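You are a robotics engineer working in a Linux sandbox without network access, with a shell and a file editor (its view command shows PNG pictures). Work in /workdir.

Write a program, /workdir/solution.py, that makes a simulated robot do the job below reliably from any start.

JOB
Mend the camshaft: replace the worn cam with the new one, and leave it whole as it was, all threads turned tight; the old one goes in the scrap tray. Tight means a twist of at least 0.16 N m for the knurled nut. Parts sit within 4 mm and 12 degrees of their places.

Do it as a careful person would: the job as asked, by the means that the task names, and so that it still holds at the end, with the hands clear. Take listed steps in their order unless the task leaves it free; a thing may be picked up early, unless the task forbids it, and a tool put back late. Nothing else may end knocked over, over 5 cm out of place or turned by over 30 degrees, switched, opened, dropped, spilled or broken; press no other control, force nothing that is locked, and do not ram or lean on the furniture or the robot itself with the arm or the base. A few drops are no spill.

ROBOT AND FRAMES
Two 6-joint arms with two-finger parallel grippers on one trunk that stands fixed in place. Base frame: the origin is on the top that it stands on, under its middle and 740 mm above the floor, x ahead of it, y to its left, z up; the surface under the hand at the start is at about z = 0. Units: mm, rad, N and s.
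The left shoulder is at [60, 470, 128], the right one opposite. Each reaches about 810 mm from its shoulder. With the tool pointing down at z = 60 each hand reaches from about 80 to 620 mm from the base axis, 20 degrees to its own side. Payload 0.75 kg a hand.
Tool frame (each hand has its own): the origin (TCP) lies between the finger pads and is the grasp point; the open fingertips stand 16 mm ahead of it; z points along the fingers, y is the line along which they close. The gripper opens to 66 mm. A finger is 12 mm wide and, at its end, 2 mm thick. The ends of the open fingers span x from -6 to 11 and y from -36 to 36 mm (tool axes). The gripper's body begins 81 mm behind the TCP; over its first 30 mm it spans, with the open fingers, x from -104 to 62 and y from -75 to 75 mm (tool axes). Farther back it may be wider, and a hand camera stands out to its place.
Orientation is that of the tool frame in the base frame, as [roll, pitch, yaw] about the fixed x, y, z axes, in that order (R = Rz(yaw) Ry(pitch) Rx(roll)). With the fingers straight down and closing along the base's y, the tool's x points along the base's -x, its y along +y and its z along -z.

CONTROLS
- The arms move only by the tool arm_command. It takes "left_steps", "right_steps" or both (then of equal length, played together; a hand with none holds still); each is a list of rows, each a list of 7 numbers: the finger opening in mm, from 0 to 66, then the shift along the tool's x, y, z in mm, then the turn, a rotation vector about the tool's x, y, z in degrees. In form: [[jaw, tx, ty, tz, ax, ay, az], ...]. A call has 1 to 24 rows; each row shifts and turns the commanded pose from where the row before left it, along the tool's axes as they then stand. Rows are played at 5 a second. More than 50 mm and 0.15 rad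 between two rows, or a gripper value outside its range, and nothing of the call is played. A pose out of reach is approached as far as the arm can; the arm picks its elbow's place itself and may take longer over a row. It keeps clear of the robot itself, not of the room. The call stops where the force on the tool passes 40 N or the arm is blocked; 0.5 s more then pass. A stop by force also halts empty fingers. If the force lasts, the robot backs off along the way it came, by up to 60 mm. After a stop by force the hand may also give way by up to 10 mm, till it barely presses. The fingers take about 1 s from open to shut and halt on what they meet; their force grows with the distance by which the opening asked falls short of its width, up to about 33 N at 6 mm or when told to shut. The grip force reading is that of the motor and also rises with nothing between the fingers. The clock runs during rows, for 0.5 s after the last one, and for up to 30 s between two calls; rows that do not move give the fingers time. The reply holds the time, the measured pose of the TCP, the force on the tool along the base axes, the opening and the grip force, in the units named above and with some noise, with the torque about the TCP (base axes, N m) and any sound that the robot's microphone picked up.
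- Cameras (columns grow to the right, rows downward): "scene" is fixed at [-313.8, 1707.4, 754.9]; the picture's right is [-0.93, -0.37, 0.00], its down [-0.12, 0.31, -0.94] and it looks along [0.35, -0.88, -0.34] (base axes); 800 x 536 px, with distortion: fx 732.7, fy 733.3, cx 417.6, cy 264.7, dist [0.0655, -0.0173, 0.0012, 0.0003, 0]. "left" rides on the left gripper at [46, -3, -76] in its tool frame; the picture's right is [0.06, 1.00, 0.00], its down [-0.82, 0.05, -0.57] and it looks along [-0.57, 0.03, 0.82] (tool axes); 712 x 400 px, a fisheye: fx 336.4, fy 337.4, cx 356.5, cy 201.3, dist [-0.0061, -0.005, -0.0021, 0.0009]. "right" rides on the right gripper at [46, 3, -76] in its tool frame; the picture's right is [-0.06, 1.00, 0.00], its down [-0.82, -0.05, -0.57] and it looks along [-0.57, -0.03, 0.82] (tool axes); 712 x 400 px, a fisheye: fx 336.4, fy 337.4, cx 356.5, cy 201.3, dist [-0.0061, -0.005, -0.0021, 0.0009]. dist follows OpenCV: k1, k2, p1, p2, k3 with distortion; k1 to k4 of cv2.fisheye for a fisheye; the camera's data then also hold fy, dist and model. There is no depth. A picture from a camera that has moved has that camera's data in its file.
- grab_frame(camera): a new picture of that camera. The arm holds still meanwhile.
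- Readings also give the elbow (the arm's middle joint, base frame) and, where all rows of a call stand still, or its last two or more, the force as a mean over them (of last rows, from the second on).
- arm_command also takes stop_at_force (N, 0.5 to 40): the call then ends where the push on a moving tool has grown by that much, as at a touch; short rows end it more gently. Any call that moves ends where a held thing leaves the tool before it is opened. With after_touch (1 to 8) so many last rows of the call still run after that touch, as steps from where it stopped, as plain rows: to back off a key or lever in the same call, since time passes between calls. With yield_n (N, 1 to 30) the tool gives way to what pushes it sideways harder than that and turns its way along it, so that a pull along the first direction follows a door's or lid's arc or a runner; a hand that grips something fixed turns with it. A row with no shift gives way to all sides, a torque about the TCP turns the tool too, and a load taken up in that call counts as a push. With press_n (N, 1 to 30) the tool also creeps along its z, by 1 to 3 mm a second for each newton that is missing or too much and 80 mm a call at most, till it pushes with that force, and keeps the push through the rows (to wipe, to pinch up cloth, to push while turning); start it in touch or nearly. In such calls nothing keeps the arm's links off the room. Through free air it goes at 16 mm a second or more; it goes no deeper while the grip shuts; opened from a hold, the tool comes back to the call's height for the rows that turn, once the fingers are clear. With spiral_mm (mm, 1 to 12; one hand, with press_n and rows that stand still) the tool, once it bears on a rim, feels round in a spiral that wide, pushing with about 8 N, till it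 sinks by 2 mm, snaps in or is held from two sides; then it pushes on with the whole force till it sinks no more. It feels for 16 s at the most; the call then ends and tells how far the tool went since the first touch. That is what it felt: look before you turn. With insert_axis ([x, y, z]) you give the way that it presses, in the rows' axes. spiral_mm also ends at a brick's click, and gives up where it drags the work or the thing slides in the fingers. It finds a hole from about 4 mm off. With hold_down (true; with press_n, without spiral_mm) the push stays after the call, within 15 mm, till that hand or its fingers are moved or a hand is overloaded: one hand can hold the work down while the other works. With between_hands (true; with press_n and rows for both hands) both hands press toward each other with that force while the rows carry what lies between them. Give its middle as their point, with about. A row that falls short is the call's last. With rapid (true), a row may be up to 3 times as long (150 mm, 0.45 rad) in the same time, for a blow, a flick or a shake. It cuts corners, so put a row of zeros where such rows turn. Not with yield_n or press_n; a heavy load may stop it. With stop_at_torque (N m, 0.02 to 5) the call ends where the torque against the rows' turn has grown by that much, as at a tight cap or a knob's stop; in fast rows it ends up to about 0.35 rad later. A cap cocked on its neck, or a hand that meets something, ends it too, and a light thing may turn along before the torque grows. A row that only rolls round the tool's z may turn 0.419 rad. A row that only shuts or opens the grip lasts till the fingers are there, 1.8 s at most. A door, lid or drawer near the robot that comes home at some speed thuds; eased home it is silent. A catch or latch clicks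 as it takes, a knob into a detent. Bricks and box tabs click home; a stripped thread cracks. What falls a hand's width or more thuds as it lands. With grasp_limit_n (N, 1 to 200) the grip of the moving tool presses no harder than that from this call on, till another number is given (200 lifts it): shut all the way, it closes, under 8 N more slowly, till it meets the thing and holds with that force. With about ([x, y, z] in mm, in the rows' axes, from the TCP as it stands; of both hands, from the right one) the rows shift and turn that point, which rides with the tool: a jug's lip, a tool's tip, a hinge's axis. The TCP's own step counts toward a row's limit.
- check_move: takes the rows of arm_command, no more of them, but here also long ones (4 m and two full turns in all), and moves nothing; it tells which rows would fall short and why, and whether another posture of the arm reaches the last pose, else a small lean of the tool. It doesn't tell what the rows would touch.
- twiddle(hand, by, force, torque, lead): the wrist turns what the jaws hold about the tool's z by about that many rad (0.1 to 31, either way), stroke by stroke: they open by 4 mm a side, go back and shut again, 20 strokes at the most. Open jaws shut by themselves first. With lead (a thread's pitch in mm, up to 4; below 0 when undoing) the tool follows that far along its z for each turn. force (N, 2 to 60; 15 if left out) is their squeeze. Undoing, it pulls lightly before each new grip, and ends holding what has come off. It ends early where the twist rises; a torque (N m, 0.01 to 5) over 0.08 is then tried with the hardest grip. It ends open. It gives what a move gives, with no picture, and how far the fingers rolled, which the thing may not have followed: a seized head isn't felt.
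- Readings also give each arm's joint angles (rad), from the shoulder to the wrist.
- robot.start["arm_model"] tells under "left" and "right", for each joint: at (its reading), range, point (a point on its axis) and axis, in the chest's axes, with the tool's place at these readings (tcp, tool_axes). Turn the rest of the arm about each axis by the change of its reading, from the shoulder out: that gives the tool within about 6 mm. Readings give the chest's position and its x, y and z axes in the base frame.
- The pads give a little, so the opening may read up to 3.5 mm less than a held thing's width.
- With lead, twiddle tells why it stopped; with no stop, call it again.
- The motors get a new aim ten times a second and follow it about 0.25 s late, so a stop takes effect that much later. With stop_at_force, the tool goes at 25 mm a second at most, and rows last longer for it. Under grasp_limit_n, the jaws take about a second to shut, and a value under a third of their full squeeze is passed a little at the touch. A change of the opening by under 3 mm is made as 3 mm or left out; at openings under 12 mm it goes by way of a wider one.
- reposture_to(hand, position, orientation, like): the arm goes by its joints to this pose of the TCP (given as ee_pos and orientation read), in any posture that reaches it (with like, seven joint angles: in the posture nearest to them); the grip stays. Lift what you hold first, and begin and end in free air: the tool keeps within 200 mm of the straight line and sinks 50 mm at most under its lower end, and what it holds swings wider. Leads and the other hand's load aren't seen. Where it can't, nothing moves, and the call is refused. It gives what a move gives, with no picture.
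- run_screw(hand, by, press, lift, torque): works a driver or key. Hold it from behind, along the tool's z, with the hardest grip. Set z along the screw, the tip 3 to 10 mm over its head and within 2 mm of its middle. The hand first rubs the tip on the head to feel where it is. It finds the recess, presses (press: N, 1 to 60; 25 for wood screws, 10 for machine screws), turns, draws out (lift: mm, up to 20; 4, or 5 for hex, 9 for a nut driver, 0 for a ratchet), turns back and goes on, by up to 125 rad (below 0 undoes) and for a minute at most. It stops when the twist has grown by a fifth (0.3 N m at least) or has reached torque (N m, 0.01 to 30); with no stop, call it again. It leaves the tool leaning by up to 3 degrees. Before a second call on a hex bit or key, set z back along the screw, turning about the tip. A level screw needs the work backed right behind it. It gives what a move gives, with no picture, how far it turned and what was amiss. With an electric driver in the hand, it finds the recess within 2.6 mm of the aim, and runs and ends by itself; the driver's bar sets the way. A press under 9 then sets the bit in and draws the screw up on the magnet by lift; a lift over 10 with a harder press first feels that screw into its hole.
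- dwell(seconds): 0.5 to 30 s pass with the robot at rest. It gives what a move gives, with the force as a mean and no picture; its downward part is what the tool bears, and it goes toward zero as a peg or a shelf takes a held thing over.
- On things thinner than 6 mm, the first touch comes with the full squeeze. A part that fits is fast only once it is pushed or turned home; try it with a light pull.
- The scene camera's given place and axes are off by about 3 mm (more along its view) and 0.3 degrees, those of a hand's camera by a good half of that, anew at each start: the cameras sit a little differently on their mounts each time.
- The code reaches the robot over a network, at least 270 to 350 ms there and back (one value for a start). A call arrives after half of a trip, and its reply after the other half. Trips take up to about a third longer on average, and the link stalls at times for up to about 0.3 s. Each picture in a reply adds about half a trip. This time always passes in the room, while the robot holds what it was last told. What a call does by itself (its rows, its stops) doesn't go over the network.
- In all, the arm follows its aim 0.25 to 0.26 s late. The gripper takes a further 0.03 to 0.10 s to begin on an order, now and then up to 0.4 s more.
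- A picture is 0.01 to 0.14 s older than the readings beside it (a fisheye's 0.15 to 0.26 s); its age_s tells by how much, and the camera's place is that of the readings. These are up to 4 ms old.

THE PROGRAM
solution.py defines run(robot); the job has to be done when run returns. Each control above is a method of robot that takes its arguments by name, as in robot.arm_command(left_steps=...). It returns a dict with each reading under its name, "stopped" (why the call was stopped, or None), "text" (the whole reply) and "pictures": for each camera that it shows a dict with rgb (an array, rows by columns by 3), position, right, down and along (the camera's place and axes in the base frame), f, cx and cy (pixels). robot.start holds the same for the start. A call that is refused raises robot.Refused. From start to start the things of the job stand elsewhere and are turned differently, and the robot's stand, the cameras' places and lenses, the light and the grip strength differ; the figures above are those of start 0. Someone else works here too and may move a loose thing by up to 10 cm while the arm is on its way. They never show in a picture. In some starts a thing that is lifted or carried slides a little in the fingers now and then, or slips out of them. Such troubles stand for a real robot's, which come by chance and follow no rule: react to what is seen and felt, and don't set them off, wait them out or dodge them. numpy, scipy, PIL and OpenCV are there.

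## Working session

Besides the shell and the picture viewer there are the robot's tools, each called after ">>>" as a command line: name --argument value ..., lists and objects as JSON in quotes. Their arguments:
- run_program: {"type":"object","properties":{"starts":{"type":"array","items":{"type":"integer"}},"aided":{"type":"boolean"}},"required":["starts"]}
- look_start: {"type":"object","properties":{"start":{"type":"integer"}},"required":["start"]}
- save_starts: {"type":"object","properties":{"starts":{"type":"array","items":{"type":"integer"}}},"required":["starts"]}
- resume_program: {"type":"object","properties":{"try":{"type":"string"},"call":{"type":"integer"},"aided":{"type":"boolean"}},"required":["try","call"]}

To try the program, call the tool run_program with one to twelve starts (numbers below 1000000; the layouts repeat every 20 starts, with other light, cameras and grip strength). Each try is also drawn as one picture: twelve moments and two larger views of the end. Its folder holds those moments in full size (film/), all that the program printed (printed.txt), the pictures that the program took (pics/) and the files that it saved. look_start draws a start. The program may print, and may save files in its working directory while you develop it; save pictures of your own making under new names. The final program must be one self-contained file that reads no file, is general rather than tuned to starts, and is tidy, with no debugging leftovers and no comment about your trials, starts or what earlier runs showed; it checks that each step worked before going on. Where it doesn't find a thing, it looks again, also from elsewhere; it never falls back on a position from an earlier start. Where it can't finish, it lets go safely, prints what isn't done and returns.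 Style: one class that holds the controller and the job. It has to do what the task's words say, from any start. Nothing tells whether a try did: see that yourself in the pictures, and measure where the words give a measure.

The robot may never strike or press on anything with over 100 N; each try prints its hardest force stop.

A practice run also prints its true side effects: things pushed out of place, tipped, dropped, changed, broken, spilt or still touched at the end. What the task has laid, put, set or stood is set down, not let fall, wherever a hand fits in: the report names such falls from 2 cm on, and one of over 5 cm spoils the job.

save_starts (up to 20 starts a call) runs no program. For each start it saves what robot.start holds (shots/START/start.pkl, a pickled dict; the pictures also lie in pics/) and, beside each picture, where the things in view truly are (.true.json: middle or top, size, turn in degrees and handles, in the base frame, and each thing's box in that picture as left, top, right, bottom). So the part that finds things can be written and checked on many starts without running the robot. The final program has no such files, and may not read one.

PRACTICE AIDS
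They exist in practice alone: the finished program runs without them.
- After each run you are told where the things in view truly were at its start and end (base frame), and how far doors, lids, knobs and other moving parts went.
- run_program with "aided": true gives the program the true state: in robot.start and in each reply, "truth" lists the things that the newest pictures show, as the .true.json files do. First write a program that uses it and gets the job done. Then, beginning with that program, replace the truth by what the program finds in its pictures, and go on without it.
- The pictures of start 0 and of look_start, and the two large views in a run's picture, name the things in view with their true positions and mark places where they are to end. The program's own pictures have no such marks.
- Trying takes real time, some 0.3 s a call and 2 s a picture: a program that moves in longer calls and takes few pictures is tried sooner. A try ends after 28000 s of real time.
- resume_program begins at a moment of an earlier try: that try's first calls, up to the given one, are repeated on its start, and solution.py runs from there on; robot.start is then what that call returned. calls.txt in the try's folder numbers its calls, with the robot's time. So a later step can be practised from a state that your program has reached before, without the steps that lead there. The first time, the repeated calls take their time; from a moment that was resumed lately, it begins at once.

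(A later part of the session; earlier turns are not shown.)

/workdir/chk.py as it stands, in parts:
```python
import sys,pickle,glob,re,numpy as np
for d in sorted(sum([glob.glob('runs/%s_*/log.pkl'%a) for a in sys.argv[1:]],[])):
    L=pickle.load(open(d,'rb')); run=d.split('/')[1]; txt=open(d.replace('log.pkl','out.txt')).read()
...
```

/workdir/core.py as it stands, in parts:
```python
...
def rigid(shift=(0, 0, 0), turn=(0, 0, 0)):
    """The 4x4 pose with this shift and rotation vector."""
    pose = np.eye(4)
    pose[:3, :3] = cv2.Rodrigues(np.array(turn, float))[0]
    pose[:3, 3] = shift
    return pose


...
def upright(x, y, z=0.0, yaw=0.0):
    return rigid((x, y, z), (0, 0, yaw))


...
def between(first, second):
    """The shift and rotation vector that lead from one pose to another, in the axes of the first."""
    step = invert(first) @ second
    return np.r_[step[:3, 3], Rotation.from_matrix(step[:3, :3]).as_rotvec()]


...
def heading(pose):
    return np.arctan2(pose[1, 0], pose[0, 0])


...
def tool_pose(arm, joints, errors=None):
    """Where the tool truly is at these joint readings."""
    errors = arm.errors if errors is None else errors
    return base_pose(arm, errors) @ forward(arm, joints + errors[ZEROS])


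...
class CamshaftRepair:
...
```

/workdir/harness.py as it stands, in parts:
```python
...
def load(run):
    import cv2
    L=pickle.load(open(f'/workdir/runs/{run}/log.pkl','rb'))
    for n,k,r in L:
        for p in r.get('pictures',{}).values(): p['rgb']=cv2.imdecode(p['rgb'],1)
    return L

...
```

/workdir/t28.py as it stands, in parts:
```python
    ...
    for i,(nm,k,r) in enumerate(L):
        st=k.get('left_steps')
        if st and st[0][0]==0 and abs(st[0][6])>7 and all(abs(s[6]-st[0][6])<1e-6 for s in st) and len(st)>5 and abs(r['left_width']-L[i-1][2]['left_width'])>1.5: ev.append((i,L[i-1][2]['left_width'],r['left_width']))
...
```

```bash
cd /workdir && cat > solution.py <<'E'
exec(open('/workdir/core.py').read())
def run(robot):
    angle=2.8+2.773; rows=14
    turned = rigid((2.5, 0, 0), (0, 0, -angle / rows)) @ rigid((-2.5, 0, 0))
    s=between(np.eye(4), turned); row=[0.0,*map(float,s[:3]),*map(float,np.degrees(s[3:]))]
    robot.grab_frame(camera='left')
    for i in range(7):
        r=robot.arm_command(left_steps=[row]*2)
        p=robot.grab_frame(camera='left')
        print(r['left_ee_pos'],r['left_width'],r['left_contact_force'],r['left_torque'],r['stopped'],[(t.get('centre'),t.get('yaw'),t.get('tilt')) for t in p.get('truth',[]) if 'nut' in t['name']])
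E
cat > t29.py <<'E'
import pickle,glob,numpy as np,sys
exec(open('core.py').read())
from harness import *
class R: pass
rows=[]
for d in sorted(sum([glob.glob('runs/%s_*/log.pkl'%a) for a in sys.argv[1:]],[])):
    L=pickle.load(open(d,'rb')); S=pickle.load(open(d.replace('log','states'),'rb'))
    r=R(); r.start=L[0][2]; j=CamshaftRepair(r); out=[]
    for i,(nm,k,r) in enumerate(L[:-1]):
        st=k.get('left_steps'); nx=L[i+1][1].get('left_steps'); pv=L[i-1][1].get('left_steps')
        if st and len(st)==1 and st[0][0]==0 and pv and pv[0][0]==48 and nx and abs(nx[0][6])>2 and nx[0][0]==0:
            s=S[i-1]; vars(j.left).update(s['arms'][0]); h=tool_pose(j.left,j.left.joints)
            goal=upright(0,0,s['places'][3][2,3],heading(h)+np.pi)@j.nut.grips[0]
            out.append(between(goal,h)[:3])
    o=np.array(out); rows.append(o)
    print(d.split('/')[1],len(o),'x',np.round([o[:,0].min(),o[:,0].max()],1),'y',np.round([o[:,1].min(),o[:,1].max()],1),'up',np.round(-o[:,2]).astype(int),'sag',np.round(j.left.sag[:3]*1e3,1),'fr',np.round(j.left.friction[:3]*1e3,1))
o=np.vstack(rows); print(o.mean(0),o.std(0))
E
python3 t29.py 040 045 047
```

```text
040_start5514 18 x [-0.3  2.3] y [-1.3  2.4] up [-2  0  0 -1 -2 -1 -2 -2 -2 -1 -1 -1 -1 -1  1  3  3 -3] sag [  3.8 -13.7  -5.2] fr [ 2.3 14.4 14.3]
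040_start6214 16 x [-0.9  0.9] y [-0.6  1. ] up [-1 -1 -1 -2 -1 -2  0  0  0  0  1  0  0  0  1 -1] sag [  2.5 -16.3  -4.7] fr [ 2.7 11.9  6.9]
040_start7314 18 x [-0.6  1.6] y [-1.5  2.6] up [ 1  0 -2  0  0  0  1 -1 -1 -1  0 -1  3  2  3  6  7 -4] sag [  3.3 -12.1  -7.4] fr [ 2.6 10.8 14.2]
040_start7400 16 x [-0.7  1.4] y [-0.9  2.2] up [-1  0  0 -1  0  1  1  0  0 -2  0 -1  1  1 -1  0] sag [  4.3 -15.1  -9.2] fr [ 2.  11.9 10.4]
040_start7502 16 x [-0.9  1. ] y [-0.3  2.3] up [-1 -1 -1 -2 -1  0  1  0  3  2  2  2  3  2  2  3] sag [  1.8 -20.8  -6.8] fr [ 4.  13.5  9.1]
040_start7605 19 x [-1.3  1.6] y [-1.5  1.2] up [-1 -4  1 -1  0  0  0 -2  0 -1  4 -5  3  4  1  3  4  6 -1] sag [  0.2 -12.9 -10.3] fr [ 2.3 15.2 16. ]
040_start7706 16 x [-1.5  1.2] y [-2.1  0.6] up [-1 -1  0 -1 -1 -1 -2 -2  1 -1 -1  0  0  0  3  0] sag [ -2.5 -16.8  -5. ] fr [ 3.4 13.1  8.5]
040_start7807 16 x [-2.   0.9] y [-1.2  0.4] up [-1  0 -1 -1  0  1  0  0  0  0 -1  0  1  1  2  0] sag [ -2.6 -16.7  -8.2] fr [ 3.  11.8  7.7]
040_start7910 16 x [-0.4  1.5] y [-2.3  1. ] up [-1 -1 -1 -2 -1 -1 -1 -1 -1 -2 -3 -1 -1 -2  1 -1] sag [  4.1 -12.2 -10.6] fr [ 2.2 11.4  7.7]
040_start8011 16 x [-1.   2.1] y [-0.3  0.6] up [-3 -2 -2 -1  0 -3 -1 -1 -1 -1 -1 -1  0 -1  0  0] sag [  0.2 -15.8  -9.2] fr [ 2.5 11.   9.4]
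040_start8117 18 x [-1.5  1.1] y [-0.2  1.8] up [-1  0  0 -2  2  0 -1 -2  0 -1  2 -2 -1  1  1  4  7 -2] sag [  2.  -14.3  -7.1] fr [ 2.4 12.5 13.6]
040_start8219 18 x [-1.2  0.8] y [-0.8  1.8] up [-1 -1 -1 -1 -1 -1 -2 -1  1  2  1  2  3  1  3  6  7  0] sag [  2.8 -18.7  -6.1] fr [ 2.9 11.1 11. ]
045_start8301 19 x [-0.9  0.9] y [-0.6  0.9] up [-1 -1 -1 -1 -2 -1 -1 -2  2  0  1  0  0  0  2  7 10  0  0] sag [  0.5 -18.3  -4.4] fr [ 2.8 11.6  7.5]
045_start8403 16 x [-1.8  1.2] y [-1.4  1.7] up [ 0 -1  0  0 -1  0 -1  0 -1  0  0  0 -1  0  3 -2] sag [  0.1 -11.9  -3.2] fr [ 2.9 12.4  7.1]
045_start8504 16 x [-0.2  1.7] y [-0.5  2.3] up [-1 -1  0 -1 -1 -1 -1 -1 -1 -2 -1 -1  0  0  0 -5] sag [ 3.2 -9.1 -4.4] fr [ 2.3 12.9  7.8]
045_start8605 16 x [-0.5  1.4] y [-1.2  2.8] up [-2 -3 -1  1  4  2  1  5 -4  5  0 -1 -1 -2  1 -2] sag [  1.6 -15.5  -8.1] fr [ 3.  14.8 13.5]
045_start8708 17 x [-1.9  1.4] y [-0.8  1.9] up [ 1  0  2 -1 -1 -1 -1 -1  1  1  1  2  1  0  1  2  0] sag [ -1.4 -24.2   6.4] fr [ 2.4 13.1  4.8]
045_start8809 16 x [-1.2  0.9] y [-0.8  0.8] up [-1 -1 -2 -1 -2 -2  0 -1  0 -1  1  0  0  0  1  0] sag [  1.4 -13.9  -9.7] fr [ 2.  12.6  5.9]
045_start8912 16 x [-1.1  1.2] y [-1.   1.1] up [-2 -1 -1 -2 -2 -1 -2 -1 -1 -1  0 -1  0  0  1 -3] sag [ -0.2 -14.4  -5.4] fr [ 2.2 11.6  8.8]
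045_start9013 18 x [-2.1  1. ] y [-2.4  1.7] up [-1 -1  4 -3 -1  1 -1 -2 -4 -3 -3  0 -1 -1  0  1  1 -5] sag [ -1.3 -14.6  -3.8] fr [ 2.4  9.2 10.3]
045_start9115 16 x [-0.5  1.5] y [-0.6  1.8] up [-1  0  0  0 -1 -1 -2  2  0  0  0  0  0  1  2  0] sag [  0.3 -12.5 -10.7] fr [ 2.5 13.8 11.9]
045_start9216 16 x [-0.7  1.6] y [-0.6  1.2] up [-2 -2 -2  1  0 -2 -1 -2 -1  1  0  0  0  1  3  2] sag [  1.  -15.6 -10.8] fr [ 2.8 12.2  9.9]
045_start9318 16 x [-0.1  1.8] y [-0.6  1.7] up [-2 -1 -1  0  0  0  0 -1 -3 -3 -1 -2 -1 -2 -1 -4] sag [  2.1 -11.9  -6.4] fr [ 2.1 12.1  8.7]
045_start9405 16 x [-1.1  1.9] y [-3.1  0.7] up [-2  1 -2  2  0 -1 -4 -3  0 -1 -1  2  1 -1  0  1] sag [ -2.5 -14.9  -9.6] fr [ 3.5 12.   8.4]
047_start10505 16 x [-0.2  2.3] y [-0.9  5.6] up [-4 -1 -2  0 -2 -2 -2  1  0 -1  0  0  0  0  2  0] sag [  5.7 -19.7  -3.1] fr [ 1.8 10.5  4.6]
047_start9425 17 x [-1.9  1.1] y [-0.4  1.8] up [-3  0 -1  1 -4  4 -3  0  1  0  0  4  1 -2  0  5 -1] sag [ -0.2 -14.  -10.6] fr [ 2.9 12.4 11.7]
047_start9445 16 x [-1.3  1.1] y [-1.6  1. ] up [-1 -2 -1  0 -1  1 -1  1  1 -1  3  1  0  0  8 -2] sag [ -0.5 -17.4  -5.3] fr [ 2.2 12.4  8.8]
047_start9466 16 x [-1.   1.6] y [-1.7  1.5] up [-2 -2 -2 -1  0 -1 -2 -1  0  0  1  1 -1  1  1 -1] sag [  4.3 -23.    6.1] fr [ 2.6 13.8  8.6]
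047_start9487 16 x [-2.5  1.4] y [-0.5  1.1] up [-1 -2 -1 -2 -1 -2 -1 -2  0  2  1  0  0  1  2 -1] sag [ -0.1 -20.   -3.6] fr [ 2.4 12.   9.6]
047_start9508 16 x [-0.8  1.5] y [-0.8  1. ] up [-1 -1 -1 -1 -2  0 -2 -1 -1 -1 -1 -1  0  0  1 -1] sag [  0.7 -15.1  -6.8] fr [ 2.5 11.2  6.7]
[0.22121218 0.15435273 0.22803477] [0.74673234 0.9008654  1.8220726 ]
```

>>> resume_program --try "046_start10505" --call 85 --aided true

```text
start 10505: the program ran to its end; ended at 195 s after 15 calls; force stops 0; side effects: cs nut is still touched; picture: runs/051_start10505/film.png
truly, at the start (base frame, mm): blue cam middle [241.0, -10.0, 65.0], turned -90.0 degrees; cam spacer middle [245.0, -10.0, 76.0], turned -90.0 degrees; white cam middle [247.0, -7.0, 86.0], turned 150.0 degrees; cam spacer middle [245.0, -10.0, 97.0], turned -90.0 degrees; new cam middle [190.0, -198.0, 6.0], turned -7.0 degrees; cam spacer middle [245.0, -10.0, 117.0], turned -90.0 degrees; green cam middle [243.0, -7.0, 128.0], turned -150.0 degrees; cam spacer middle [245.0, -10.0, 138.0], turned -90.0 degrees; yellow cam middle [243.0, -13.0, 149.0], turned -30.0 degrees; knurled nut middle [245.0, -10.0, 165.0], turned -90.0 degrees; worn cam middle [247.0, -13.0, 107.0], turned 30.0 degrees; scrap tray top [366.0, -218.0, 4.0], turned -122.0 degrees; scrap tray middle [366.0, -218.0, 18.0], turned -122.0 degrees; cam switch housing middle [257.0, -10.0, 85.0], turned -90.0 degrees; timing chart middle [494.0, 265.0, 133.0], turned -93.0 degrees
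truly, at the end (base frame, mm): blue cam middle [241.0, -10.0, 65.0], turned -90.0 degrees; cam spacer middle [245.0, -10.0, 76.0], turned -90.0 degrees; white cam middle [247.0, -7.0, 86.0], turned 150.0 degrees; cam spacer middle [245.0, -10.0, 97.0], turned -90.0 degrees; new cam middle [190.0, -198.0, 6.0], turned -7.0 degrees; cam spacer middle [245.0, -10.0, 117.0], turned -90.0 degrees; green cam middle [243.0, -7.0, 128.0], turned -150.0 degrees; cam spacer middle [245.0, -10.0, 138.0], turned -90.0 degrees; yellow cam middle [243.0, -14.0, 149.0], turned -30.0 degrees; knurled nut middle [245.0, -11.0, 172.0], turned -104.0 degrees; worn cam middle [247.0, -14.0, 107.0], turned 30.0 degrees; cam switch housing middle [257.0, -10.0, 85.0], turned -90.0 degrees; scrap tray middle [366.0, -218.0, 18.0], turned -122.0 degrees; timing chart middle [494.0, 265.0, 133.0], turned -93.0 degrees
[243.2, -9.8, 185.3] 33.1 [-0.9, 4.8, -2.3] [-0.04, 0.02, -0.01] None [([245.0, -10.0, 175.0], 23.0, 1)]
[244.5, -11.7, 187.2] 33.1 [-3.9, 9.8, -3.5] [-0.16, 0.0, -0.03] None [([246.0, -10.0, 177.0], 69.0, 1)]
[245.4, -12.6, 187.3] 33.1 [-1.1, 3.8, -0.8] [0.18, -0.04, 0.0] None [([245.0, -10.0, 177.0], 114.0, 1)]
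[246.5, -12.4, 186.8] 33.1 [-2.8, 6.7, -1.4] [0.05, -0.03, -0.04] None [([245.0, -10.0, 177.0], 160.0, 1)]
[246.7, -11.0, 182.4] 33.1 [0.7, -1.9, 0.7] [0.0, 0.02, -0.07] None [([245.0, -10.0, 172.0], -155.0, 0)]
[247.7, -8.6, 181.2] 32.5 [-0.1, 1.7, -3.7] [0.22, 0.0, -0.49] None [([245.0, -11.0, 172.0], -151.0, 0)]
[245.1, -7.9, 181.3] 32.5 [1.2, -2.6, 2.5] [-0.06, 0.07, -0.03] None [([245.0, -11.0, 172.0], -104.0, 0)]
```

```bash
cd /workdir && cat > solution.py <<'E'
import numpy as np
def run(robot):
    def go(rows,n,**k):
        for i in range(n): r=robot.arm_command(left_steps=rows,**k)
        print(r['left_ee_pos'],r['left_orientation'],r['stopped'])
    go([[66,0,0,5,0,0,0]]*4,1)
    go([[66,0,0,0.04,0,0,0]]*24,10)
    go([[66,0,0,5,0,0,0]]*2,1)
    go([[66,0,0,0.04,0,0,2]]*12+[[66,0,0,0.04,0,0,-2]]*12,10,stop_at_torque=1.0)
    go([[66,0,0,5,0,0,0]]*2,1)
    go([[66,0,0,0.0,0,0,2]]*12+[[66,0,0,0.0,0,0,-2]]*12,10,stop_at_torque=1.0)
    go([[66,0,0,5,0,0,0]]*2,1)
E
cat > t30.py <<'E'
import pickle,glob,numpy as np,sys
for d in sorted(sum([glob.glob('runs/%s_*/log.pkl'%a) for a in sys.argv[1:]],[])):
    L=pickle.load(open(d,'rb')); out=[]; tot=0; last=-90
    for i,(nm,k,r) in enumerate(L[:130]):
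        st=k.get('left_steps'); t=[t for t in r.get('truth',[]) if 'nut' in t['name'] and 'centre' in t]
        if st and st[0][0]==0 and abs(st[0][6])>20 and t:
            tot+=(t[0]['yaw']-last)%360; last=t[0]['yaw']
            out.append('%d:%d/%+.0f'%(tot,t[0]['centre'][2],r['left_ee_pos'][2]-L[i-1][2]['left_ee_pos'][2]))
    print(d.split('/')[1],out[4:9])
E
python3 t30.py 040 045 047
```

```text
040_start5514 ['1585:170/+1', '1903:171/+1', '2224:172/+1', '2545:172/-0']
040_start6214 ['1585:170/+2', '1899:171/+1', '2220:172/+1', '2540:172/+0']
040_start7314 ['1584:170/+1', '1898:171/+1', '2216:172/+1', '2533:172/+0']
040_start7400 ['1597:170/+1', '1914:171/+1', '2236:172/+1', '2557:172/+0']
040_start7502 ['1597:170/+1', '1916:171/+1', '2238:172/+1', '2558:172/+0']
040_start7605 ['1594:170/+1', '1911:171/+1', '2231:172/+1', '2548:172/-2']
040_start7706 ['1595:170/+1', '1914:171/+1', '2234:172/+1', '2551:172/+0']
040_start7807 ['1596:170/+2', '1916:171/+1', '2235:172/+1', '2553:172/+0']
040_start7910 ['1600:170/+1', '1914:171/+1', '2234:172/+1', '2554:172/+0']
040_start8011 ['1593:170/+1', '1913:171/+1', '2232:172/+1', '2552:172/+0']
040_start8117 ['1599:170/+1', '1917:171/+1', '2237:172/+1', '2555:172/+0']
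040_start8219 ['1590:170/+1', '1909:171/+1', '2230:172/+1', '2551:172/+0']
045_start8301 ['1584:170/+1', '1903:171/+1', '2224:172/+1', '2544:172/+0']
045_start8403 ['1584:170/+1', '1899:171/+1', '2218:172/+1', '2538:172/+0']
045_start8504 ['1591:170/+1', '1905:171/+1', '2224:172/+1', '2541:172/+0']
045_start8605 ['1595:170/+1', '1908:171/+1', '2227:172/+1', '2548:172/+0']
045_start8708 ['1583:170/+1', '1897:171/+1', '2217:172/+1', '2537:172/-1']
045_start8809 ['1594:170/+1', '1915:171/+1', '2234:172/+1', '2553:172/+0']
045_start8912 ['1593:170/+1', '1911:171/+1', '2233:172/+1', '2551:172/-0']
045_start9013 ['1595:170/+1', '1914:171/+1', '2234:172/+1', '2553:172/-0']
045_start9115 ['1593:170/+1', '1915:171/+1', '2235:172/+1', '2552:172/+0']
045_start9216 ['1595:170/+1', '1915:171/+1', '2234:172/+1', '2552:172/-0']
045_start9318 ['1594:170/+1', '1911:171/+1', '2233:172/+1', '2552:172/+0']
045_start9405 ['1594:170/+1', '1907:171/+1', '2227:172/+1', '2547:172/-2']
047_start10505 ['1592:170/+1', '1908:171/+1', '2228:172/+1', '2497:172/-1']
047_start9425 ['1594:170/+1', '1908:171/+1', '2228:172/+1', '2546:172/+0']
047_start9445 ['1595:170/+2', '1913:171/+1', '2235:172/+1', '2491:172/-1']
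047_start9466 ['1593:170/+1', '1913:171/+1', '2232:172/+1', '2552:172/+0']
047_start9487 ['1596:170/+1', '1916:171/+1', '2236:172/+1', '2556:172/+0']
047_start9508 ['1584:170/+1', '1902:171/+1', '2224:172/+1', '2544:172/+0']
```

>>> resume_program --try "046_start10505" --call 4 --aided true

```text
start 10505: the program ran to its end; ended at 184 s after 34 calls; force stops 0; side effects: none; picture: runs/052_start10505/film.png
truly, at the start (base frame, mm): blue cam middle [241.0, -10.0, 65.0], turned -90.0 degrees; cam spacer middle [245.0, -10.0, 76.0], turned -90.0 degrees; white cam middle [247.0, -7.0, 86.0], turned 150.0 degrees; cam spacer middle [245.0, -10.0, 97.0], turned -90.0 degrees; new cam middle [190.0, -198.0, 6.0], turned -7.0 degrees; cam spacer middle [245.0, -10.0, 117.0], turned -90.0 degrees; green cam middle [243.0, -7.0, 128.0], turned -150.0 degrees; cam spacer middle [245.0, -10.0, 138.0], turned -90.0 degrees; yellow cam middle [243.0, -13.0, 149.0], turned -30.0 degrees; knurled nut middle [245.0, -10.0, 165.0], turned -90.0 degrees; worn cam middle [247.0, -13.0, 107.0], turned 30.0 degrees; scrap tray top [366.0, -218.0, 4.0], turned -122.0 degrees; scrap tray middle [366.0, -218.0, 18.0], turned -122.0 degrees; cam switch housing middle [257.0, -10.0, 85.0], turned -90.0 degrees; timing chart middle [494.0, 265.0, 133.0], turned -93.0 degrees
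truly, at the end (base frame, mm): blue cam middle [241.0, -10.0, 65.0], turned -90.0 degrees; cam spacer middle [245.0, -10.0, 76.0], turned -90.0 degrees; white cam middle [247.0, -7.0, 86.0], turned 150.0 degrees; cam spacer middle [245.0, -10.0, 97.0], turned -90.0 degrees; new cam middle [190.0, -198.0, 6.0], turned -7.0 degrees; cam spacer middle [245.0, -10.0, 117.0], turned -90.0 degrees; green cam middle [243.0, -7.0, 128.0], turned -150.0 degrees; cam spacer middle [245.0, -10.0, 138.0], turned -90.0 degrees; yellow cam middle [243.0, -13.0, 149.0], turned -30.0 degrees; knurled nut middle [245.0, -10.0, 165.0], turned -90.0 degrees; worn cam middle [247.0, -13.0, 107.0], turned 30.0 degrees; scrap tray top [366.0, -218.0, 4.0], turned -122.0 degrees; timing chart middle [494.0, 265.0, 133.0], turned -93.0 degrees; scrap tray middle [366.0, -218.0, 18.0], turned -122.0 degrees
[257.7, 469.5, 309.6] [-3.14, -0.005, 2.641] None
[257.4, 469.6, 309.5] [3.14, -0.002, 2.639] None
[258.3, 469.6, 300.2] [3.141, -0.007, 2.637] None
[257.1, 469.5, 299.3] [3.141, -0.005, 2.632] None
[258.4, 469.6, 289.8] [-3.138, -0.011, 2.632] None
[256.5, 469.6, 289.0] [-3.138, -0.005, 2.636] None
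[257.4, 469.8, 280.0] [-3.136, -0.011, 2.635] None
```

```bash
cd /workdir && cat > solution.py <<'E'
import numpy as np
def run(robot):
    last=[None]
    def go(row,n,m=24):
        for i in range(n): r=robot.arm_command(left_steps=[[66,*row]]*m)
        now=np.r_[r['left_ee_pos'][2],np.degrees(r['left_orientation'][2])]
        if last[0] is not None: print(row,'asked',np.round([-row[2]*n*m,-row[5]*n*m],1),'got',np.round(now-last[0],1))
        last[0]=now
    go([0,0,5,0,0,2],1,4)
    for v in (0.06,0.14,0.26,0.004,0.016): go([0,0,v,0,0,v],8); go([0,0,2,0,0,1],1,2)
E

```

```text
(no output)
```

>>> resume_program --try "046_start10505" --call 4 --aided true

```text
start 10505: the program ran to its end; ended at 243 s after 46 calls; force stops 0; side effects: none; picture: runs/053_start10505/film.png
truly, at the start (base frame, mm): blue cam middle [241.0, -10.0, 65.0], turned -90.0 degrees; cam spacer middle [245.0, -10.0, 76.0], turned -90.0 degrees; white cam middle [247.0, -7.0, 86.0], turned 150.0 degrees; cam spacer middle [245.0, -10.0, 97.0], turned -90.0 degrees; new cam middle [190.0, -198.0, 6.0], turned -7.0 degrees; cam spacer middle [245.0, -10.0, 117.0], turned -90.0 degrees; green cam middle [243.0, -7.0, 128.0], turned -150.0 degrees; cam spacer middle [245.0, -10.0, 138.0], turned -90.0 degrees; yellow cam middle [243.0, -13.0, 149.0], turned -30.0 degrees; knurled nut middle [245.0, -10.0, 165.0], turned -90.0 degrees; worn cam middle [247.0, -13.0, 107.0], turned 30.0 degrees; scrap tray top [366.0, -218.0, 4.0], turned -122.0 degrees; scrap tray middle [366.0, -218.0, 18.0], turned -122.0 degrees; cam switch housing middle [257.0, -10.0, 85.0], turned -90.0 degrees; timing chart middle [494.0, 265.0, 133.0], turned -93.0 degrees
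truly, at the end (base frame, mm): blue cam middle [241.0, -10.0, 65.0], turned -90.0 degrees; cam spacer middle [245.0, -10.0, 76.0], turned -90.0 degrees; white cam middle [247.0, -7.0, 86.0], turned 150.0 degrees; cam spacer middle [245.0, -10.0, 97.0], turned -90.0 degrees; new cam middle [190.0, -198.0, 6.0], turned -7.0 degrees; cam spacer middle [245.0, -10.0, 117.0], turned -90.0 degrees; green cam middle [243.0, -7.0, 128.0], turned -150.0 degrees; cam spacer middle [245.0, -10.0, 138.0], turned -90.0 degrees; yellow cam middle [243.0, -13.0, 149.0], turned -30.0 degrees; knurled nut middle [245.0, -10.0, 165.0], turned -90.0 degrees; worn cam middle [247.0, -13.0, 107.0], turned 30.0 degrees; scrap tray top [366.0, -218.0, 4.0], turned -122.0 degrees; timing chart middle [494.0, 265.0, 133.0], turned -93.0 degrees; scrap tray middle [366.0, -218.0, 18.0], turned -122.0 degrees; pillar spring middle [115.0, 855.0, 16.0], turned -90.0 degrees
[0, 0, 0.06, 0, 0, 0.06] asked [-11.5 -11.5] got [-19.4 -11. ]
[0, 0, 2, 0, 0, 1] asked [-4 -2] got [-3.3 -2.1]
[0, 0, 0.14, 0, 0, 0.14] asked [-26.9 -26.9] got [-19.7 -26.9]
[0, 0, 2, 0, 0, 1] asked [-4 -2] got [-4.2 -2.1]
[0, 0, 0.26, 0, 0, 0.26] asked [-49.9 -49.9] got [-57.  -49.9]
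[0, 0, 2, 0, 0, 1] asked [-4 -2] got [-3.7 -2. ]
[0, 0, 0.004, 0, 0, 0.004] asked [-0.8 -0.8] got [-1.9  0.1]
[0, 0, 2, 0, 0, 1] asked [-4 -2] got [-1.7 -2. ]
[0, 0, 0.016, 0, 0, 0.016] asked [-3.1 -3.1] got [-1.7 -4.1]
[0, 0, 2, 0, 0, 1] asked [-4 -2] got [-1.8 -1.8]
```

```bash
cd /workdir && cat > t31.py <<'E'
import pickle,glob,numpy as np,sys
for d in sorted(sum([glob.glob('runs/%s_*/log.pkl'%a) for a in sys.argv[1:]],[])):
    L=pickle.load(open(d,'rb')); out=[]; tot=0; last=None; first=None
    idx=[i for i,(n,k,r) in enumerate(L) if k.get('stop_at_torque')]
    if not idx: continue
    for i in range(idx[0]-1,len(L)):
        nm,k,r=L[i]; t=[t for t in r.get('truth',[]) if 'nut' in t['name'] and 'centre' in t]
        if not t: continue
        y=t[0]['yaw']; z=t[0]['centre'][2]
        if last is None: last=y; first=(z,y); continue
        st=k.get('left_steps'); big=st and st[0][0]==0 and abs(st[0][6])>5
        tot+=(last-y)%360 if big and (last-y)%360<345 else (last-y+180)%360-180; last=y
        if big and not (len(st)==24): out.append('%d:%d'%(tot,z))
    print(d.split('/')[1],first,' '.join(out),'END',int(tot),z,y)
E
python3 t31.py 040 045 047
```

```text
040_start5514 (172.0, -154.0) 319:172 638:170 956:169 1270:168 1588:167 1901:166 2221:165 2537:164 2753:163 END 2753 163.0 -27.0
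040_start6214 (172.0, -151.0) 320:171 640:170 960:169 1279:168 1600:166 1922:165 2151:165 END 2157 165.0 -148.0
040_start7314 (172.0, -162.0) 320:171 639:170 959:169 1279:168 1597:166 1920:165 2240:164 2552:163 END 2570 163.0 148.0
040_start7400 (172.0, -147.0) 320:171 637:170 958:169 1277:168 1594:166 1914:165 2153:165 END 2159 165.0 -146.0
040_start7502 (172.0, -151.0) 323:171 644:170 961:169 1282:168 1605:166 1924:165 2154:165 END 2161 165.0 -152.0
040_start7605 (172.0, -157.0) 319:179 604:171 925:170 1245:169 1563:168 1885:166 2204:165 2518:164 2838:163 END 2856 163.0 -133.0
040_start7706 (172.0, -159.0) 317:171 637:170 956:169 1276:168 1596:166 1914:165 2154:165 END 2155 165.0 -154.0
040_start7807 (172.0, -161.0) 319:171 639:170 960:169 1278:168 1599:166 1918:165 2152:165 END 2160 165.0 -161.0
040_start7910 (172.0, -153.0) 323:171 643:170 962:169 1282:168 1602:166 1920:165 2158:165 END 2162 165.0 -155.0
040_start8011 (172.0, -164.0) 313:171 633:170 951:169 1270:168 1590:166 1902:165 2150:165 END 2153 165.0 -157.0
040_start8117 (173.0, -158.0) 317:172 643:171 964:170 1276:168 1596:167 1911:166 2234:165 2552:164 2823:163 END 2825 163.0 -103.0
040_start8219 (172.0, -142.0) 317:172 640:171 958:170 1276:169 1595:167 1910:166 2235:165 2555:164 2852:163 END 2856 163.0 -118.0
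045_start8301 (172.0, -147.0) 319:172 642:171 963:170 1281:168 1604:167 1925:166 2244:165 2565:164 2817:163 END 2818 163.0 -85.0
045_start8403 (172.0, -154.0) 321:171 639:170 959:169 1277:168 1597:166 1917:165 2154:165 END 2158 165.0 -152.0
045_start8504 (172.0, -156.0) 321:171 639:170 959:169 1278:168 1591:167 1910:165 2151:165 END 2157 165.0 -153.0
045_start8605 (172.0, 141.0) 322:171 642:170 955:169 1272:168 1585:167 1906:165 2144:165 END 2156 165.0 145.0
045_start8708 (172.0, -151.0) 319:172 642:171 962:170 1281:169 1601:167 1922:166 2235:165 END 2425 165.0 -56.0
045_start8809 (172.0, -160.0) 315:171 636:170 955:169 1274:168 1595:166 1915:165 2153:165 END 2155 165.0 -155.0
045_start8912 (172.0, 160.0) 316:171 636:170 954:169 1274:168 1594:166 1914:165 2155:165 END 2156 165.0 164.0
045_start9013 (172.0, -162.0) 318:171 640:170 960:169 1273:168 1593:167 1906:165 2230:164 2550:163 END 2574 163.0 144.0
045_start9115 (172.0, 135.0) 320:171 639:170 958:169 1276:168 1596:166 1916:165 2153:165 END 2156 165.0 139.0
045_start9216 (172.0, -165.0) 320:171 636:170 958:169 1277:168 1596:166 1917:165 2147:165 END 2158 165.0 -163.0
045_start9318 (172.0, -147.0) 320:171 637:170 955:169 1267:168 1586:167 1903:165 2158:165 END 2163 165.0 -150.0
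045_start9405 (172.0, -156.0) 321:171 639:170 958:169 1277:168 1596:166 1915:165 2152:165 END 2157 165.0 -153.0
047_start10505 (172.0, 162.0) 317:171 638:170 956:169 1275:168 1594:166 1911:165 2156:165 END 2159 165.0 163.0
047_start9425 (172.0, -157.0) 322:172 643:171 958:169 1277:168 1595:167 1916:166 2236:165 END 2377 165.0 -14.0
047_start9445 (172.0, 157.0) 320:171 639:170 959:169 1278:168 1598:166 1918:165 2154:165 END 2160 165.0 157.0
047_start9466 (172.0, -159.0) 317:171 638:170 957:169 1276:168 1596:166 1913:165 2154:165 END 2160 165.0 -159.0
047_start9487 (172.0, -158.0) 314:171 635:170 954:169 1274:168 1594:166 1914:165 2151:165 END 2155 165.0 -153.0
047_start9508 (172.0, -144.0) 320:171 640:170 958:169 1278:168 1598:167 1913:166 2215:165 END 2216 165.0 160.0
```

```bash
cd /workdir && cat > t32.py <<'E'
import pickle,glob,numpy as np,sys
for run in sys.argv[1:]:
    L=pickle.load(open('runs/%s/log.pkl'%run,'rb')); last=None; print(run)
    idx=[i for i,(n,k,r) in enumerate(L) if k.get('stop_at_torque')]
    for i in range(idx[0]-25,len(L)):
        nm,k,r=L[i]; T=r.get('truth',[])
        zs=sorted(int(t['centre'][2]) for t in T if 'centre' in t and t['centre'][2]>55 and ('cam' in t['name'] or 'nut' in t['name']) and 'hous' not in t['name'])
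        st=k.get('left_steps'); 
        if st and st[0][0]==0 and abs(st[0][6])>2 or i<idx[0] and zs!=last: print(' ',i,len(st or []),zs,[t['yaw'] for t in T if 'nut' in t['name']],r.get('left_torque',[0]*3)[2],r.get('left_contact_force'),(r.get('stopped') or '')[:70],r.get('heard') or '')
        last=zs
E
python3 t32.py 040_start7314 045_start9013 047_start9487; python3 - <<'E'
import pickle
L=pickle.load(open('/workdir/runs/040_start7314/log.pkl','rb'))
print(L[-1][2]['truth'][:3]); print(L[-1][2].keys())
E
```

```text
040_start7314
  384 1 [65, 76, 86, 97, 107, 117, 128, 138, 149] [111.0] 0.0 [-0.7, 3.3, -0.5]  
  387 6 [65, 76, 86, 97, 107, 117, 128, 138, 149, 158] [110.0] -0.03 [0.8, -1.1, -5.0]  
  388 14 [65, 76, 86, 97, 107, 117, 128, 138, 149, 195] [-161.0] -0.05 [-1.4, 8.7, -5.7]  
  389 0 [65, 86, 107, 128, 149, 195] [-161.0] 0 None  
  390 3 [65, 86, 107, 128, 149, 183] [-160.0] 0.03 [1.5, -10.2, 1.2]  
  391 5 [65, 86, 107, 128, 149, 172] [-162.0] 0.07 [0.7, -10.1, 5.9]  
  409 14 [65, 86, 107, 128, 149, 171] [-122.0] 0.04 [0.2, -4.0, 4.1]  
  413 14 [65, 86, 107, 128, 149, 170] [-81.0] 0.04 [1.0, -6.4, 5.4]  
  419 14 [65, 86, 107, 128, 149, 169] [-41.0] 0.08 [0.3, -2.7, 3.6]  
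  425 14 [65, 86, 107, 128, 149, 168] [-1.0] 0.04 [1.0, -6.7, 4.8]  
  431 14 [65, 86, 107, 128, 149, 166] [41.0] 0.02 [1.9, -6.8, 6.0]  
  437 24 [65, 86, 107, 128, 149, 166] [-153.0] -0.03 [0.9, -2.0, -1.2]  
  438 16 [65, 86, 107, 128, 149, 165] [78.0] 0.05 [-1.2, -4.0, 1.5]  
  444 24 [65, 86, 107, 128, 149, 165] [-114.0] 0.0 [-1.4, 5.3, 0.1]  
  445 16 [65, 86, 107, 128, 149, 164] [118.0] 0.1 [0.1, -1.4, 2.3]  
  451 24 [65, 86, 107, 128, 149, 164] [-72.0] 0.01 [-1.0, 1.1, -0.4]  
  452 16 [65, 86, 107, 128, 149, 163] [166.0] 0.12 [0.2, -6.8, 3.5]  
  458 24 [65, 86, 107, 128, 149, 163] [150.0] -0.23 [-0.7, 4.5, 0.3] stopped in row 3 (left hand): the torque grew by the amount asked; the 
  460 1 [65, 86, 107, 128, 149, 163] [150.0] 0.32 [-0.2, -3.3, -0.6]  
  466 1 [65, 86, 107, 128, 149, 163] [149.0] 0.22 [0.9, -0.2, 0.2]  
  467 1 [65, 86, 107, 128, 149, 163] [149.0] 0.09 [1.9, -1.6, 1.8]  
  468 1 [65, 86, 107, 128, 149, 163] [149.0] 0.19 [0.6, 0.9, -0.4]  
  469 1 [65, 86, 107, 128, 149, 163] [148.0] 0.33 [0.6, 2.0, 0.2]  
045_start9013
  364 10 [65, 76, 86, 97, 107, 117, 128, 138, 149, 195] [-158.0] -0.02 [-8.4, 12.4, -6.8]  
  366 3 [65, 76, 86, 97, 107, 117, 128, 138, 149, 184] [-158.0] 0.01 [9.8, -15.6, 3.8]  
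  367 1 [65, 76, 86, 97, 107, 117, 128, 138, 149, 185] [-158.0] 0.02 [-6.1, 8.6, -5.8]  
  368 5 [65, 76, 86, 97, 107, 117, 128, 138, 149, 179] [-158.0] -0.02 [7.0, -9.8, 7.6]  
  369 3 [65, 76, 86, 97, 107, 117, 128, 138, 149, 173] [-164.0] 0.0 [0.1, 0.5, 0.2] stopped in row 3 (left hand): it sank and bears again, or is held from 
  372 1 [65, 76, 86, 97, 107, 117, 128, 138, 149, 172] [-164.0] -0.04 [-0.7, 1.2, -1.5]  
  389 14 [65, 76, 86, 97, 107, 117, 128, 138, 149, 171] [-120.0] 0.0 [5.2, -10.2, 8.0]  
  395 14 [65, 76, 86, 97, 107, 117, 128, 138, 149, 170] [-82.0] 0.06 [5.3, -10.3, 7.6]  
  401 14 [65, 76, 86, 97, 107, 117, 128, 138, 149, 169] [-42.0] 0.05 [5.2, -8.9, 7.5]  
  407 14 [65, 76, 86, 97, 107, 117, 128, 138, 149, 168] [5.0] 0.04 [3.1, -8.1, 5.2]  
  411 14 [65, 76, 86, 97, 107, 117, 128, 138, 149, 167] [45.0] 0.08 [5.2, -9.7, 7.5]  
  418 24 [65, 76, 86, 97, 107, 117, 128, 138, 149, 166] [-142.0] 0.06 [-5.2, 6.4, -3.7]  
  419 16 [65, 76, 86, 97, 107, 117, 128, 138, 149, 165] [92.0] 0.07 [5.1, -9.0, 7.2]  
  426 24 [65, 76, 86, 97, 107, 117, 128, 138, 149, 165] [-104.0] 0.05 [-0.5, -1.2, 0.3]  
  427 16 [65, 76, 86, 97, 107, 118, 128, 139, 149, 164] [128.0] 0.05 [0.4, -0.6, 0.1]  
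  431 24 [65, 76, 86, 97, 107, 118, 128, 139, 149, 164] [-64.0] 0.03 [-4.9, 6.1, -6.0]  
  432 16 [65, 76, 86, 97, 107, 118, 128, 139, 149, 163] [168.0] 0.09 [4.1, -8.0, 1.7]  
  438 24 [65, 76, 86, 97, 107, 118, 128, 139, 149, 163] [153.0] -0.13 [2.6, -3.1, 5.1] stopped in row 3 (left hand): the torque grew by the amount asked; the 
  440 1 [65, 76, 86, 97, 107, 118, 128, 139, 149, 163] [154.0] 0.13 [0.0, -1.4, 0.7]  
  441 1 [65, 76, 86, 97, 107, 118, 128, 139, 149, 163] [153.0] 0.19 [2.5, -4.6, 4.6]  
  442 1 [65, 76, 86, 97, 107, 118, 128, 139, 149, 163] [152.0] 0.2 [-2.2, 1.1, 0.5]  
  443 1 [65, 76, 86, 97, 107, 118, 128, 139, 149, 163] [149.0] 0.22 [-6.5, 9.1, -1.8]  
  444 1 [65, 76, 86, 97, 107, 118, 128, 139, 149, 163] [147.0] 0.34 [4.5, -9.2, 7.6]  
  451 1 [65, 76, 86, 97, 107, 118, 128, 139, 149, 163] [146.0] 0.29 [-0.8, -1.2, -0.6]  
  452 1 [65, 76, 86, 97, 107, 118, 128, 139, 149, 163] [144.0] 0.4 [0.0, -2.4, -0.2]  
047_start9487
  342 5 [65, 76, 86, 97, 107, 117, 128, 138, 149] [143.0] 0.01 [0.0, 0.2, 3.4]  
  347 6 [65, 76, 86, 97, 107, 117, 128, 138, 149, 160] [143.0] 0.01 [1.1, -1.3, -4.6]  
  348 10 [65, 76, 86, 97, 107, 117, 128, 138, 149, 196] [-157.0] -0.02 [-4.8, 7.1, -4.5]  
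  350 3 [65, 76, 86, 97, 107, 117, 128, 138, 149, 184] [-157.0] 0.05 [3.6, -6.0, 1.5]  
  351 5 [65, 76, 86, 97, 107, 117, 128, 138, 149, 172] [-158.0] 0.06 [4.3, -7.0, 6.7]  
  367 14 [65, 76, 86, 97, 107, 117, 128, 138, 149, 171] [-112.0] 0.03 [1.5, -2.3, 5.1]  
  373 14 [65, 76, 86, 97, 107, 117, 128, 138, 149, 170] [-73.0] 0.01 [2.9, -2.2, 2.8]  
  379 14 [65, 76, 86, 97, 107, 117, 128, 138, 149, 169] [-32.0] 0.1 [3.9, -4.6, 5.2]  
  385 14 [65, 76, 86, 97, 107, 117, 128, 138, 149, 168] [8.0] 0.03 [3.5, -6.2, 5.0]  
  391 14 [65, 76, 86, 97, 107, 117, 128, 138, 149, 166] [48.0] 0.0 [2.9, -5.4, 6.3]  
  397 24 [65, 76, 86, 97, 107, 117, 128, 138, 149, 166] [-144.0] 0.05 [-1.0, 1.8, 0.2]  
  398 16 [65, 76, 86, 97, 107, 117, 128, 138, 149, 165] [88.0] 0.07 [3.1, -5.5, 4.8]  
  404 24 [65, 76, 86, 97, 107, 117, 128, 138, 149, 165] [-104.0] 0.07 [-0.8, 0.3, -0.4]  
  405 16 [65, 76, 86, 97, 107, 117, 128, 138, 149, 165] [-149.0] -0.29 [0.3, 0.2, 0.2] stopped in row 7 (left hand): the torque grew by the amount asked; the 
  407 1 [65, 76, 86, 97, 107, 117, 128, 138, 149, 165] [-150.0] 0.27 [2.9, -5.9, 0.4]  
  408 1 [65, 76, 86, 97, 107, 117, 128, 138, 149, 165] [-153.0] 0.33 [0.1, -0.9, -0.2]  
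  414 1 [65, 76, 86, 97, 107, 117, 128, 138, 149, 165] [-153.0] 0.35 [2.0, -3.7, 0.2]  
[{'name': 'blue cam', 'centre': [140.0, 42.0, 65.0], 'size': [46.0, 54.0, 11.0], 'yaw': -90.0, 'tilt': 0, 'foot_top_z': [60.0, 71.0]}, {'name': 'white cam', 'centre': [147.0, 45.0, 86.0], 'size': [46.0, 54.0, 11.0], 'yaw': 150.0, 'tilt': 0, 'foot_top_z': [81.0, 92.0]}, {'name': 'new cam', 'centre': [146.0, 38.0, 107.0], 'size': [46.0, 54.0, 11.0], 'yaw': 30.0, 'tilt': 0, 'foot_top_z': [102.0, 113.0]}]
dict_keys(['stopped', 'text', 'time', 'left_ee_pos', 'left_orientation', 'left_contact_force', 'left_torque', 'left_width', 'left_finger_force', 'left_joint angles', 'left_elbow', 'right_ee_pos', 'right_orientation', 'right_contact_force', 'right_torque', 'right_width', 'right_finger_force', 'right_joint angles', 'right_elbow', "left joints allow a turn about the tool's z of", 'chest position', 'chest axes', 'truth', 'pictures'])
```

```bash
cd /workdir && cat > t33.py <<'E'
import pickle,glob,numpy as np,sys,collections
D=collections.defaultdict(list)
for d in sorted(glob.glob('runs/*/log.pkl')):
    try: L=pickle.load(open(d,'rb'))
    except Exception: continue
    idx=[i for i,(n,k,r) in enumerate(L) if k.get('stop_at_torque') and r.get('stopped') and 'torque' in r['stopped']]
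    if not idx: continue
    t=[t for n,k,r in L[idx[-1]:] for t in r.get('truth',[]) if 'nut' in t['name'] and 'centre' in t]
    if t: D[int(d.split('/')[1].split('start')[1])].append((d.split('/')[1][:3],t[-1]['centre'][2],t[-1]['foot_top_z']))
for s in sorted(D):
    if len(D[s])>1: print(s,D[s])
print([(s,s%20,int(D[s][0][1])) for s in sorted(D,key=lambda s:s%20) if len(D[s])==1])
L=pickle.load(open('runs/047_start9487/log.pkl','rb'))
for t in L[0][2]['truth']: print(t)
E
timeout 550 python3 t33.py
```

```text
Traceback (most recent call last):
  File "/workdir/t33.py", line 6, in <module>
    idx=[i for i,(n,k,r) in enumerate(L) if k.get('stop_at_torque') and r.get('stopped') and 'torque' in r['stopped']]
                 ^^^^^^^
ValueError: too many values to unpack (expected 3)
```

```bash
cd /workdir && sed -i "s/^    idx=/    if not isinstance(L,list) or len(L[0])!=3: continue\n    idx=/" t33.py && timeout 550 python3 t33.py
```

```text
Traceback (most recent call last):
  File "/workdir/t33.py", line 7, in <module>
    idx=[i for i,(n,k,r) in enumerate(L) if k.get('stop_at_torque') and r.get('stopped') and 'torque' in r['stopped']]
                                            ^^^^^
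AttributeError: 'NoneType' object has no attribute 'get'
```

```bash
cd /workdir && sed -i "s/len(L\[0\])!=3: continue/len(L[0])!=3 or any(k is None for n,k,r in L): continue/" t33.py && timeout 550 python3 t33.py
```

```text
24 [('024', 163.0, [155.0, 172.0]), ('029', 165.0, [156.0, 173.0])]
25 [('024', 165.0, [156.0, 173.0]), ('030', 165.0, [156.0, 173.0])]
4302 [('037', 165.0, [156.0, 173.0]), ('038', 165.0, [156.0, 173.0])]
4504 [('037', 165.0, [156.0, 173.0]), ('038', 163.0, [155.0, 172.0])]
5211 [('037', 165.0, [156.0, 173.0]), ('038', 163.0, [155.0, 172.0])]
7605 [('040', 163.0, [155.0, 172.0]), ('044', 165.0, [156.0, 173.0])]
[(20, 0, 165), (40, 0, 163), (1560, 0, 165), (4100, 0, 165), (6120, 0, 165), (7400, 0, 165), (21, 1, 165), (41, 1, 165), (1661, 1, 163), (3001, 1, 165), (4201, 1, 163), (6301, 1, 163), (8301, 1, 163), (22, 2, 165), (1762, 2, 165), (7502, 2, 165), (43, 3, 165), (1863, 3, 163), (4403, 3, 165), (7203, 3, 163), (8403, 3, 165), (44, 4, 163), (1964, 4, 163), (6404, 4, 165), (8504, 4, 165), (45, 5, 163), (2065, 5, 163), (3005, 5, 165), (4605, 5, 165), (8605, 5, 165), (9405, 5, 165), (10505, 5, 165), (9425, 5, 165), (9445, 5, 165), (146, 6, 165), (4706, 6, 165), (7706, 6, 165), (9466, 6, 165), (247, 7, 163), (27, 7, 165), (4807, 7, 163), (7807, 7, 165), (9487, 7, 165), (28, 8, 163), (348, 8, 163), (4908, 8, 165), (6508, 8, 165), (8708, 8, 165), (9508, 8, 165), (29, 9, 165), (449, 9, 165), (5009, 9, 165), (6609, 9, 165), (8809, 9, 165), (30, 10, 163), (550, 10, 163), (5110, 10, 165), (7910, 10, 165), (31, 11, 163), (651, 11, 165), (8011, 11, 165), (32, 12, 163), (752, 12, 163), (5312, 12, 165), (6712, 12, 165), (8912, 12, 165), (33, 13, 163), (853, 13, 163), (3013, 13, 165), (5413, 13, 165), (6813, 13, 165), (9013, 13, 163), (34, 14, 165), (5514, 14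, 163), (6214, 14, 165), (7314, 14, 163), (35, 15, 165), (1055, 15, 165), (5615, 15, 165), (6915, 15, 165), (9115, 15, 165), (36, 16, 163), (1156, 16, 165), (5716, 16, 165), (7016, 16, 165), (9216, 16, 165), (37, 17, 165), (1257, 17, 165), (5817, 17, 165), (8117, 17, 163), (38, 18, 165), (1358, 18, 165), (5918, 18, 163), (7118, 18, 163), (9318, 18, 165), (39, 19, 165), (1459, 19, 165), (6019, 19, 165), (8219, 19, 163)]
{'name': 'blue cam', 'centre': [291.0, 90.0, 65.0], 'size': [46.0, 54.0, 11.0], 'yaw': -90.0, 'tilt': 0, 'foot_top_z': [60.0, 71.0]}
{'name': 'cam spacer', 'centre': [295.0, 90.0, 76.0], 'size': [32.0, 32.0, 10.0], 'yaw': -90.0, 'tilt': 0, 'foot_top_z': [71.0, 81.0]}
{'name': 'white cam', 'centre': [297.0, 93.0, 86.0], 'size': [46.0, 54.0, 11.0], 'yaw': 150.0, 'tilt': 0, 'foot_top_z': [81.0, 92.0]}
{'name': 'cam spacer', 'centre': [295.0, 90.0, 97.0], 'size': [32.0, 32.0, 10.0], 'yaw': -90.0, 'tilt': 0, 'foot_top_z': [92.0, 102.0]}
{'name': 'new cam', 'centre': [391.0, -35.0, 6.0], 'size': [46.0, 54.0, 11.0], 'yaw': -90.0, 'tilt': 0, 'foot_top_z': [0.0, 11.0]}
{'name': 'cam spacer', 'centre': [295.0, 90.0, 117.0], 'size': [32.0, 32.0, 10.0], 'yaw': -90.0, 'tilt': 0, 'foot_top_z': [112.0, 122.0]}
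{'name': 'green cam', 'centre': [293.0, 93.0, 128.0], 'size': [46.0, 54.0, 11.0], 'yaw': -150.0, 'tilt': 0, 'foot_top_z': [122.0, 133.0]}
{'name': 'cam spacer', 'centre': [295.0, 90.0, 138.0], 'size': [32.0, 32.0, 10.0], 'yaw': -90.0, 'tilt': 0, 'foot_top_z': [133.0, 143.0]}
{'name': 'yellow cam', 'centre': [293.0, 87.0, 149.0], 'size': [46.0, 54.0, 11.0], 'yaw': -30.0, 'tilt': 0, 'foot_top_z': [143.0, 154.0]}
{'name': 'knurled nut', 'centre': [295.0, 90.0, 165.0], 'size': [34.0, 34.0, 17.0], 'yaw': -90.0, 'tilt': 0, 'foot_top_z': [156.0, 173.0]}
{'name': 'worn cam', 'centre': [297.0, 87.0, 107.0], 'size': [46.0, 54.0, 11.0], 'yaw': 30.0, 'tilt': 0, 'foot_top_z': [101.0, 112.0]}
{'name': 'scrap tray', 'top': [351.0, -221.0, 4.0], 'size': [118.0, 98.0], 'yaw': -106.0}
{'name': 'cam switch housing', 'centre': [307.0, 90.0, 85.0], 'size': [170.0, 160.0, 171.0], 'yaw': -90.0, 'tilt': 0, 'foot_top_z': [0.0, 171.0]}
{'name': 'timing chart', 'centre': [540.0, 404.0, 133.0], 'size': [420.0, 193.0, 265.0], 'yaw': -94.0, 'tilt': 0, 'foot_top_z': [0.0, 265.0]}
{'name': 'scrap tray', 'centre': [351.0, -221.0, 18.0], 'size': [130.0, 110.0, 35.0], 'yaw': -106.0, 'tilt': 0, 'foot_top_z': [0.0, 35.0]}
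```

```bash
cd /workdir && cat ed.py && mkdir -p old/c7 && cp p[0-9]_*.py core.py old/c7/ && grep -n "NUT_START" p[0-9]_*.py && grep -n "def play" -A6 p[0-9]_*.py && grep -n "^REST" -B3 -A3 p[0-9]_*.py
```

```text
def sub(f,*pairs):
    s=open(f).read()
    for a,b in zip(pairs[::2],pairs[1::2]):
        assert a in s,(f,a); s=s.replace(a,b)
    open(f,'w').write(s)
def between_marks(f,a,b,new):
    s=open(f).read(); i=s.index(a); k=s.index(b,i) if b else len(s); open(f,'w').write(s[:i]+new+s[k:])
p4_shapes.py:25:HEX_TOP, NUT_SEAT, NUT_START, STUD_TOP, PITCH = 156.0, 156.0, 164.0, 171.4, 1.25
p4_shapes.py:186:    return make_part("nut", "golden", NUT_START, ring(17, 0), 17, outline, any_outline, (0, 50, 90, 130, 180), neck=3)
p8_shaft.py:147:        self.nut.place = upright(0, 0, np.clip(height, NUT_SEAT, NUT_START))
p8_shaft.py:163:            if nut.place[2, 3] >= NUT_START:
p8_shaft.py:167:                    self.slide(arm, raised(here, ABOVE_STUD - NUT_START))
p5_ctrl.py:103:    def play(self, arm, steps, **options):
p5_ctrl.py-104-        rows = [[float(arm.jaw), *map(float, step[:3]), *map(float, np.degrees(step[3:]))] for step in steps]
p5_ctrl.py-105-        self.take_in(self.robot.arm_command(**{arm.hand + "_steps": rows}, **options))
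p5_ctrl.py-106-        for step in steps:
p5_ctrl.py-107-            arm.aim = stepped(arm.aim, step)
p5_ctrl.py-108-
p5_ctrl.py-109-    def command(self, arm, steps, **options):
p5_ctrl.py-2-
p5_ctrl.py-3-# Where a hand looks over the table from and where it waits: x, y (to the hand's own side) and z in the base frame.
p5_ctrl.py-4-LOOKOUTS = ((120, 330, 320), (260, 250, 320), (180, 120, 310), (380, 170, 310), (20, 200, 310))
p5_ctrl.py:5:REST = (260, 470, 330)
p5_ctrl.py-6-# The map of the table: the size of a cell, and how far it reaches from the shaft.
p5_ctrl.py-7-CELL, MAP_REACH = 5.0, 600.0
p5_ctrl.py-8-TALL = 270.0
```

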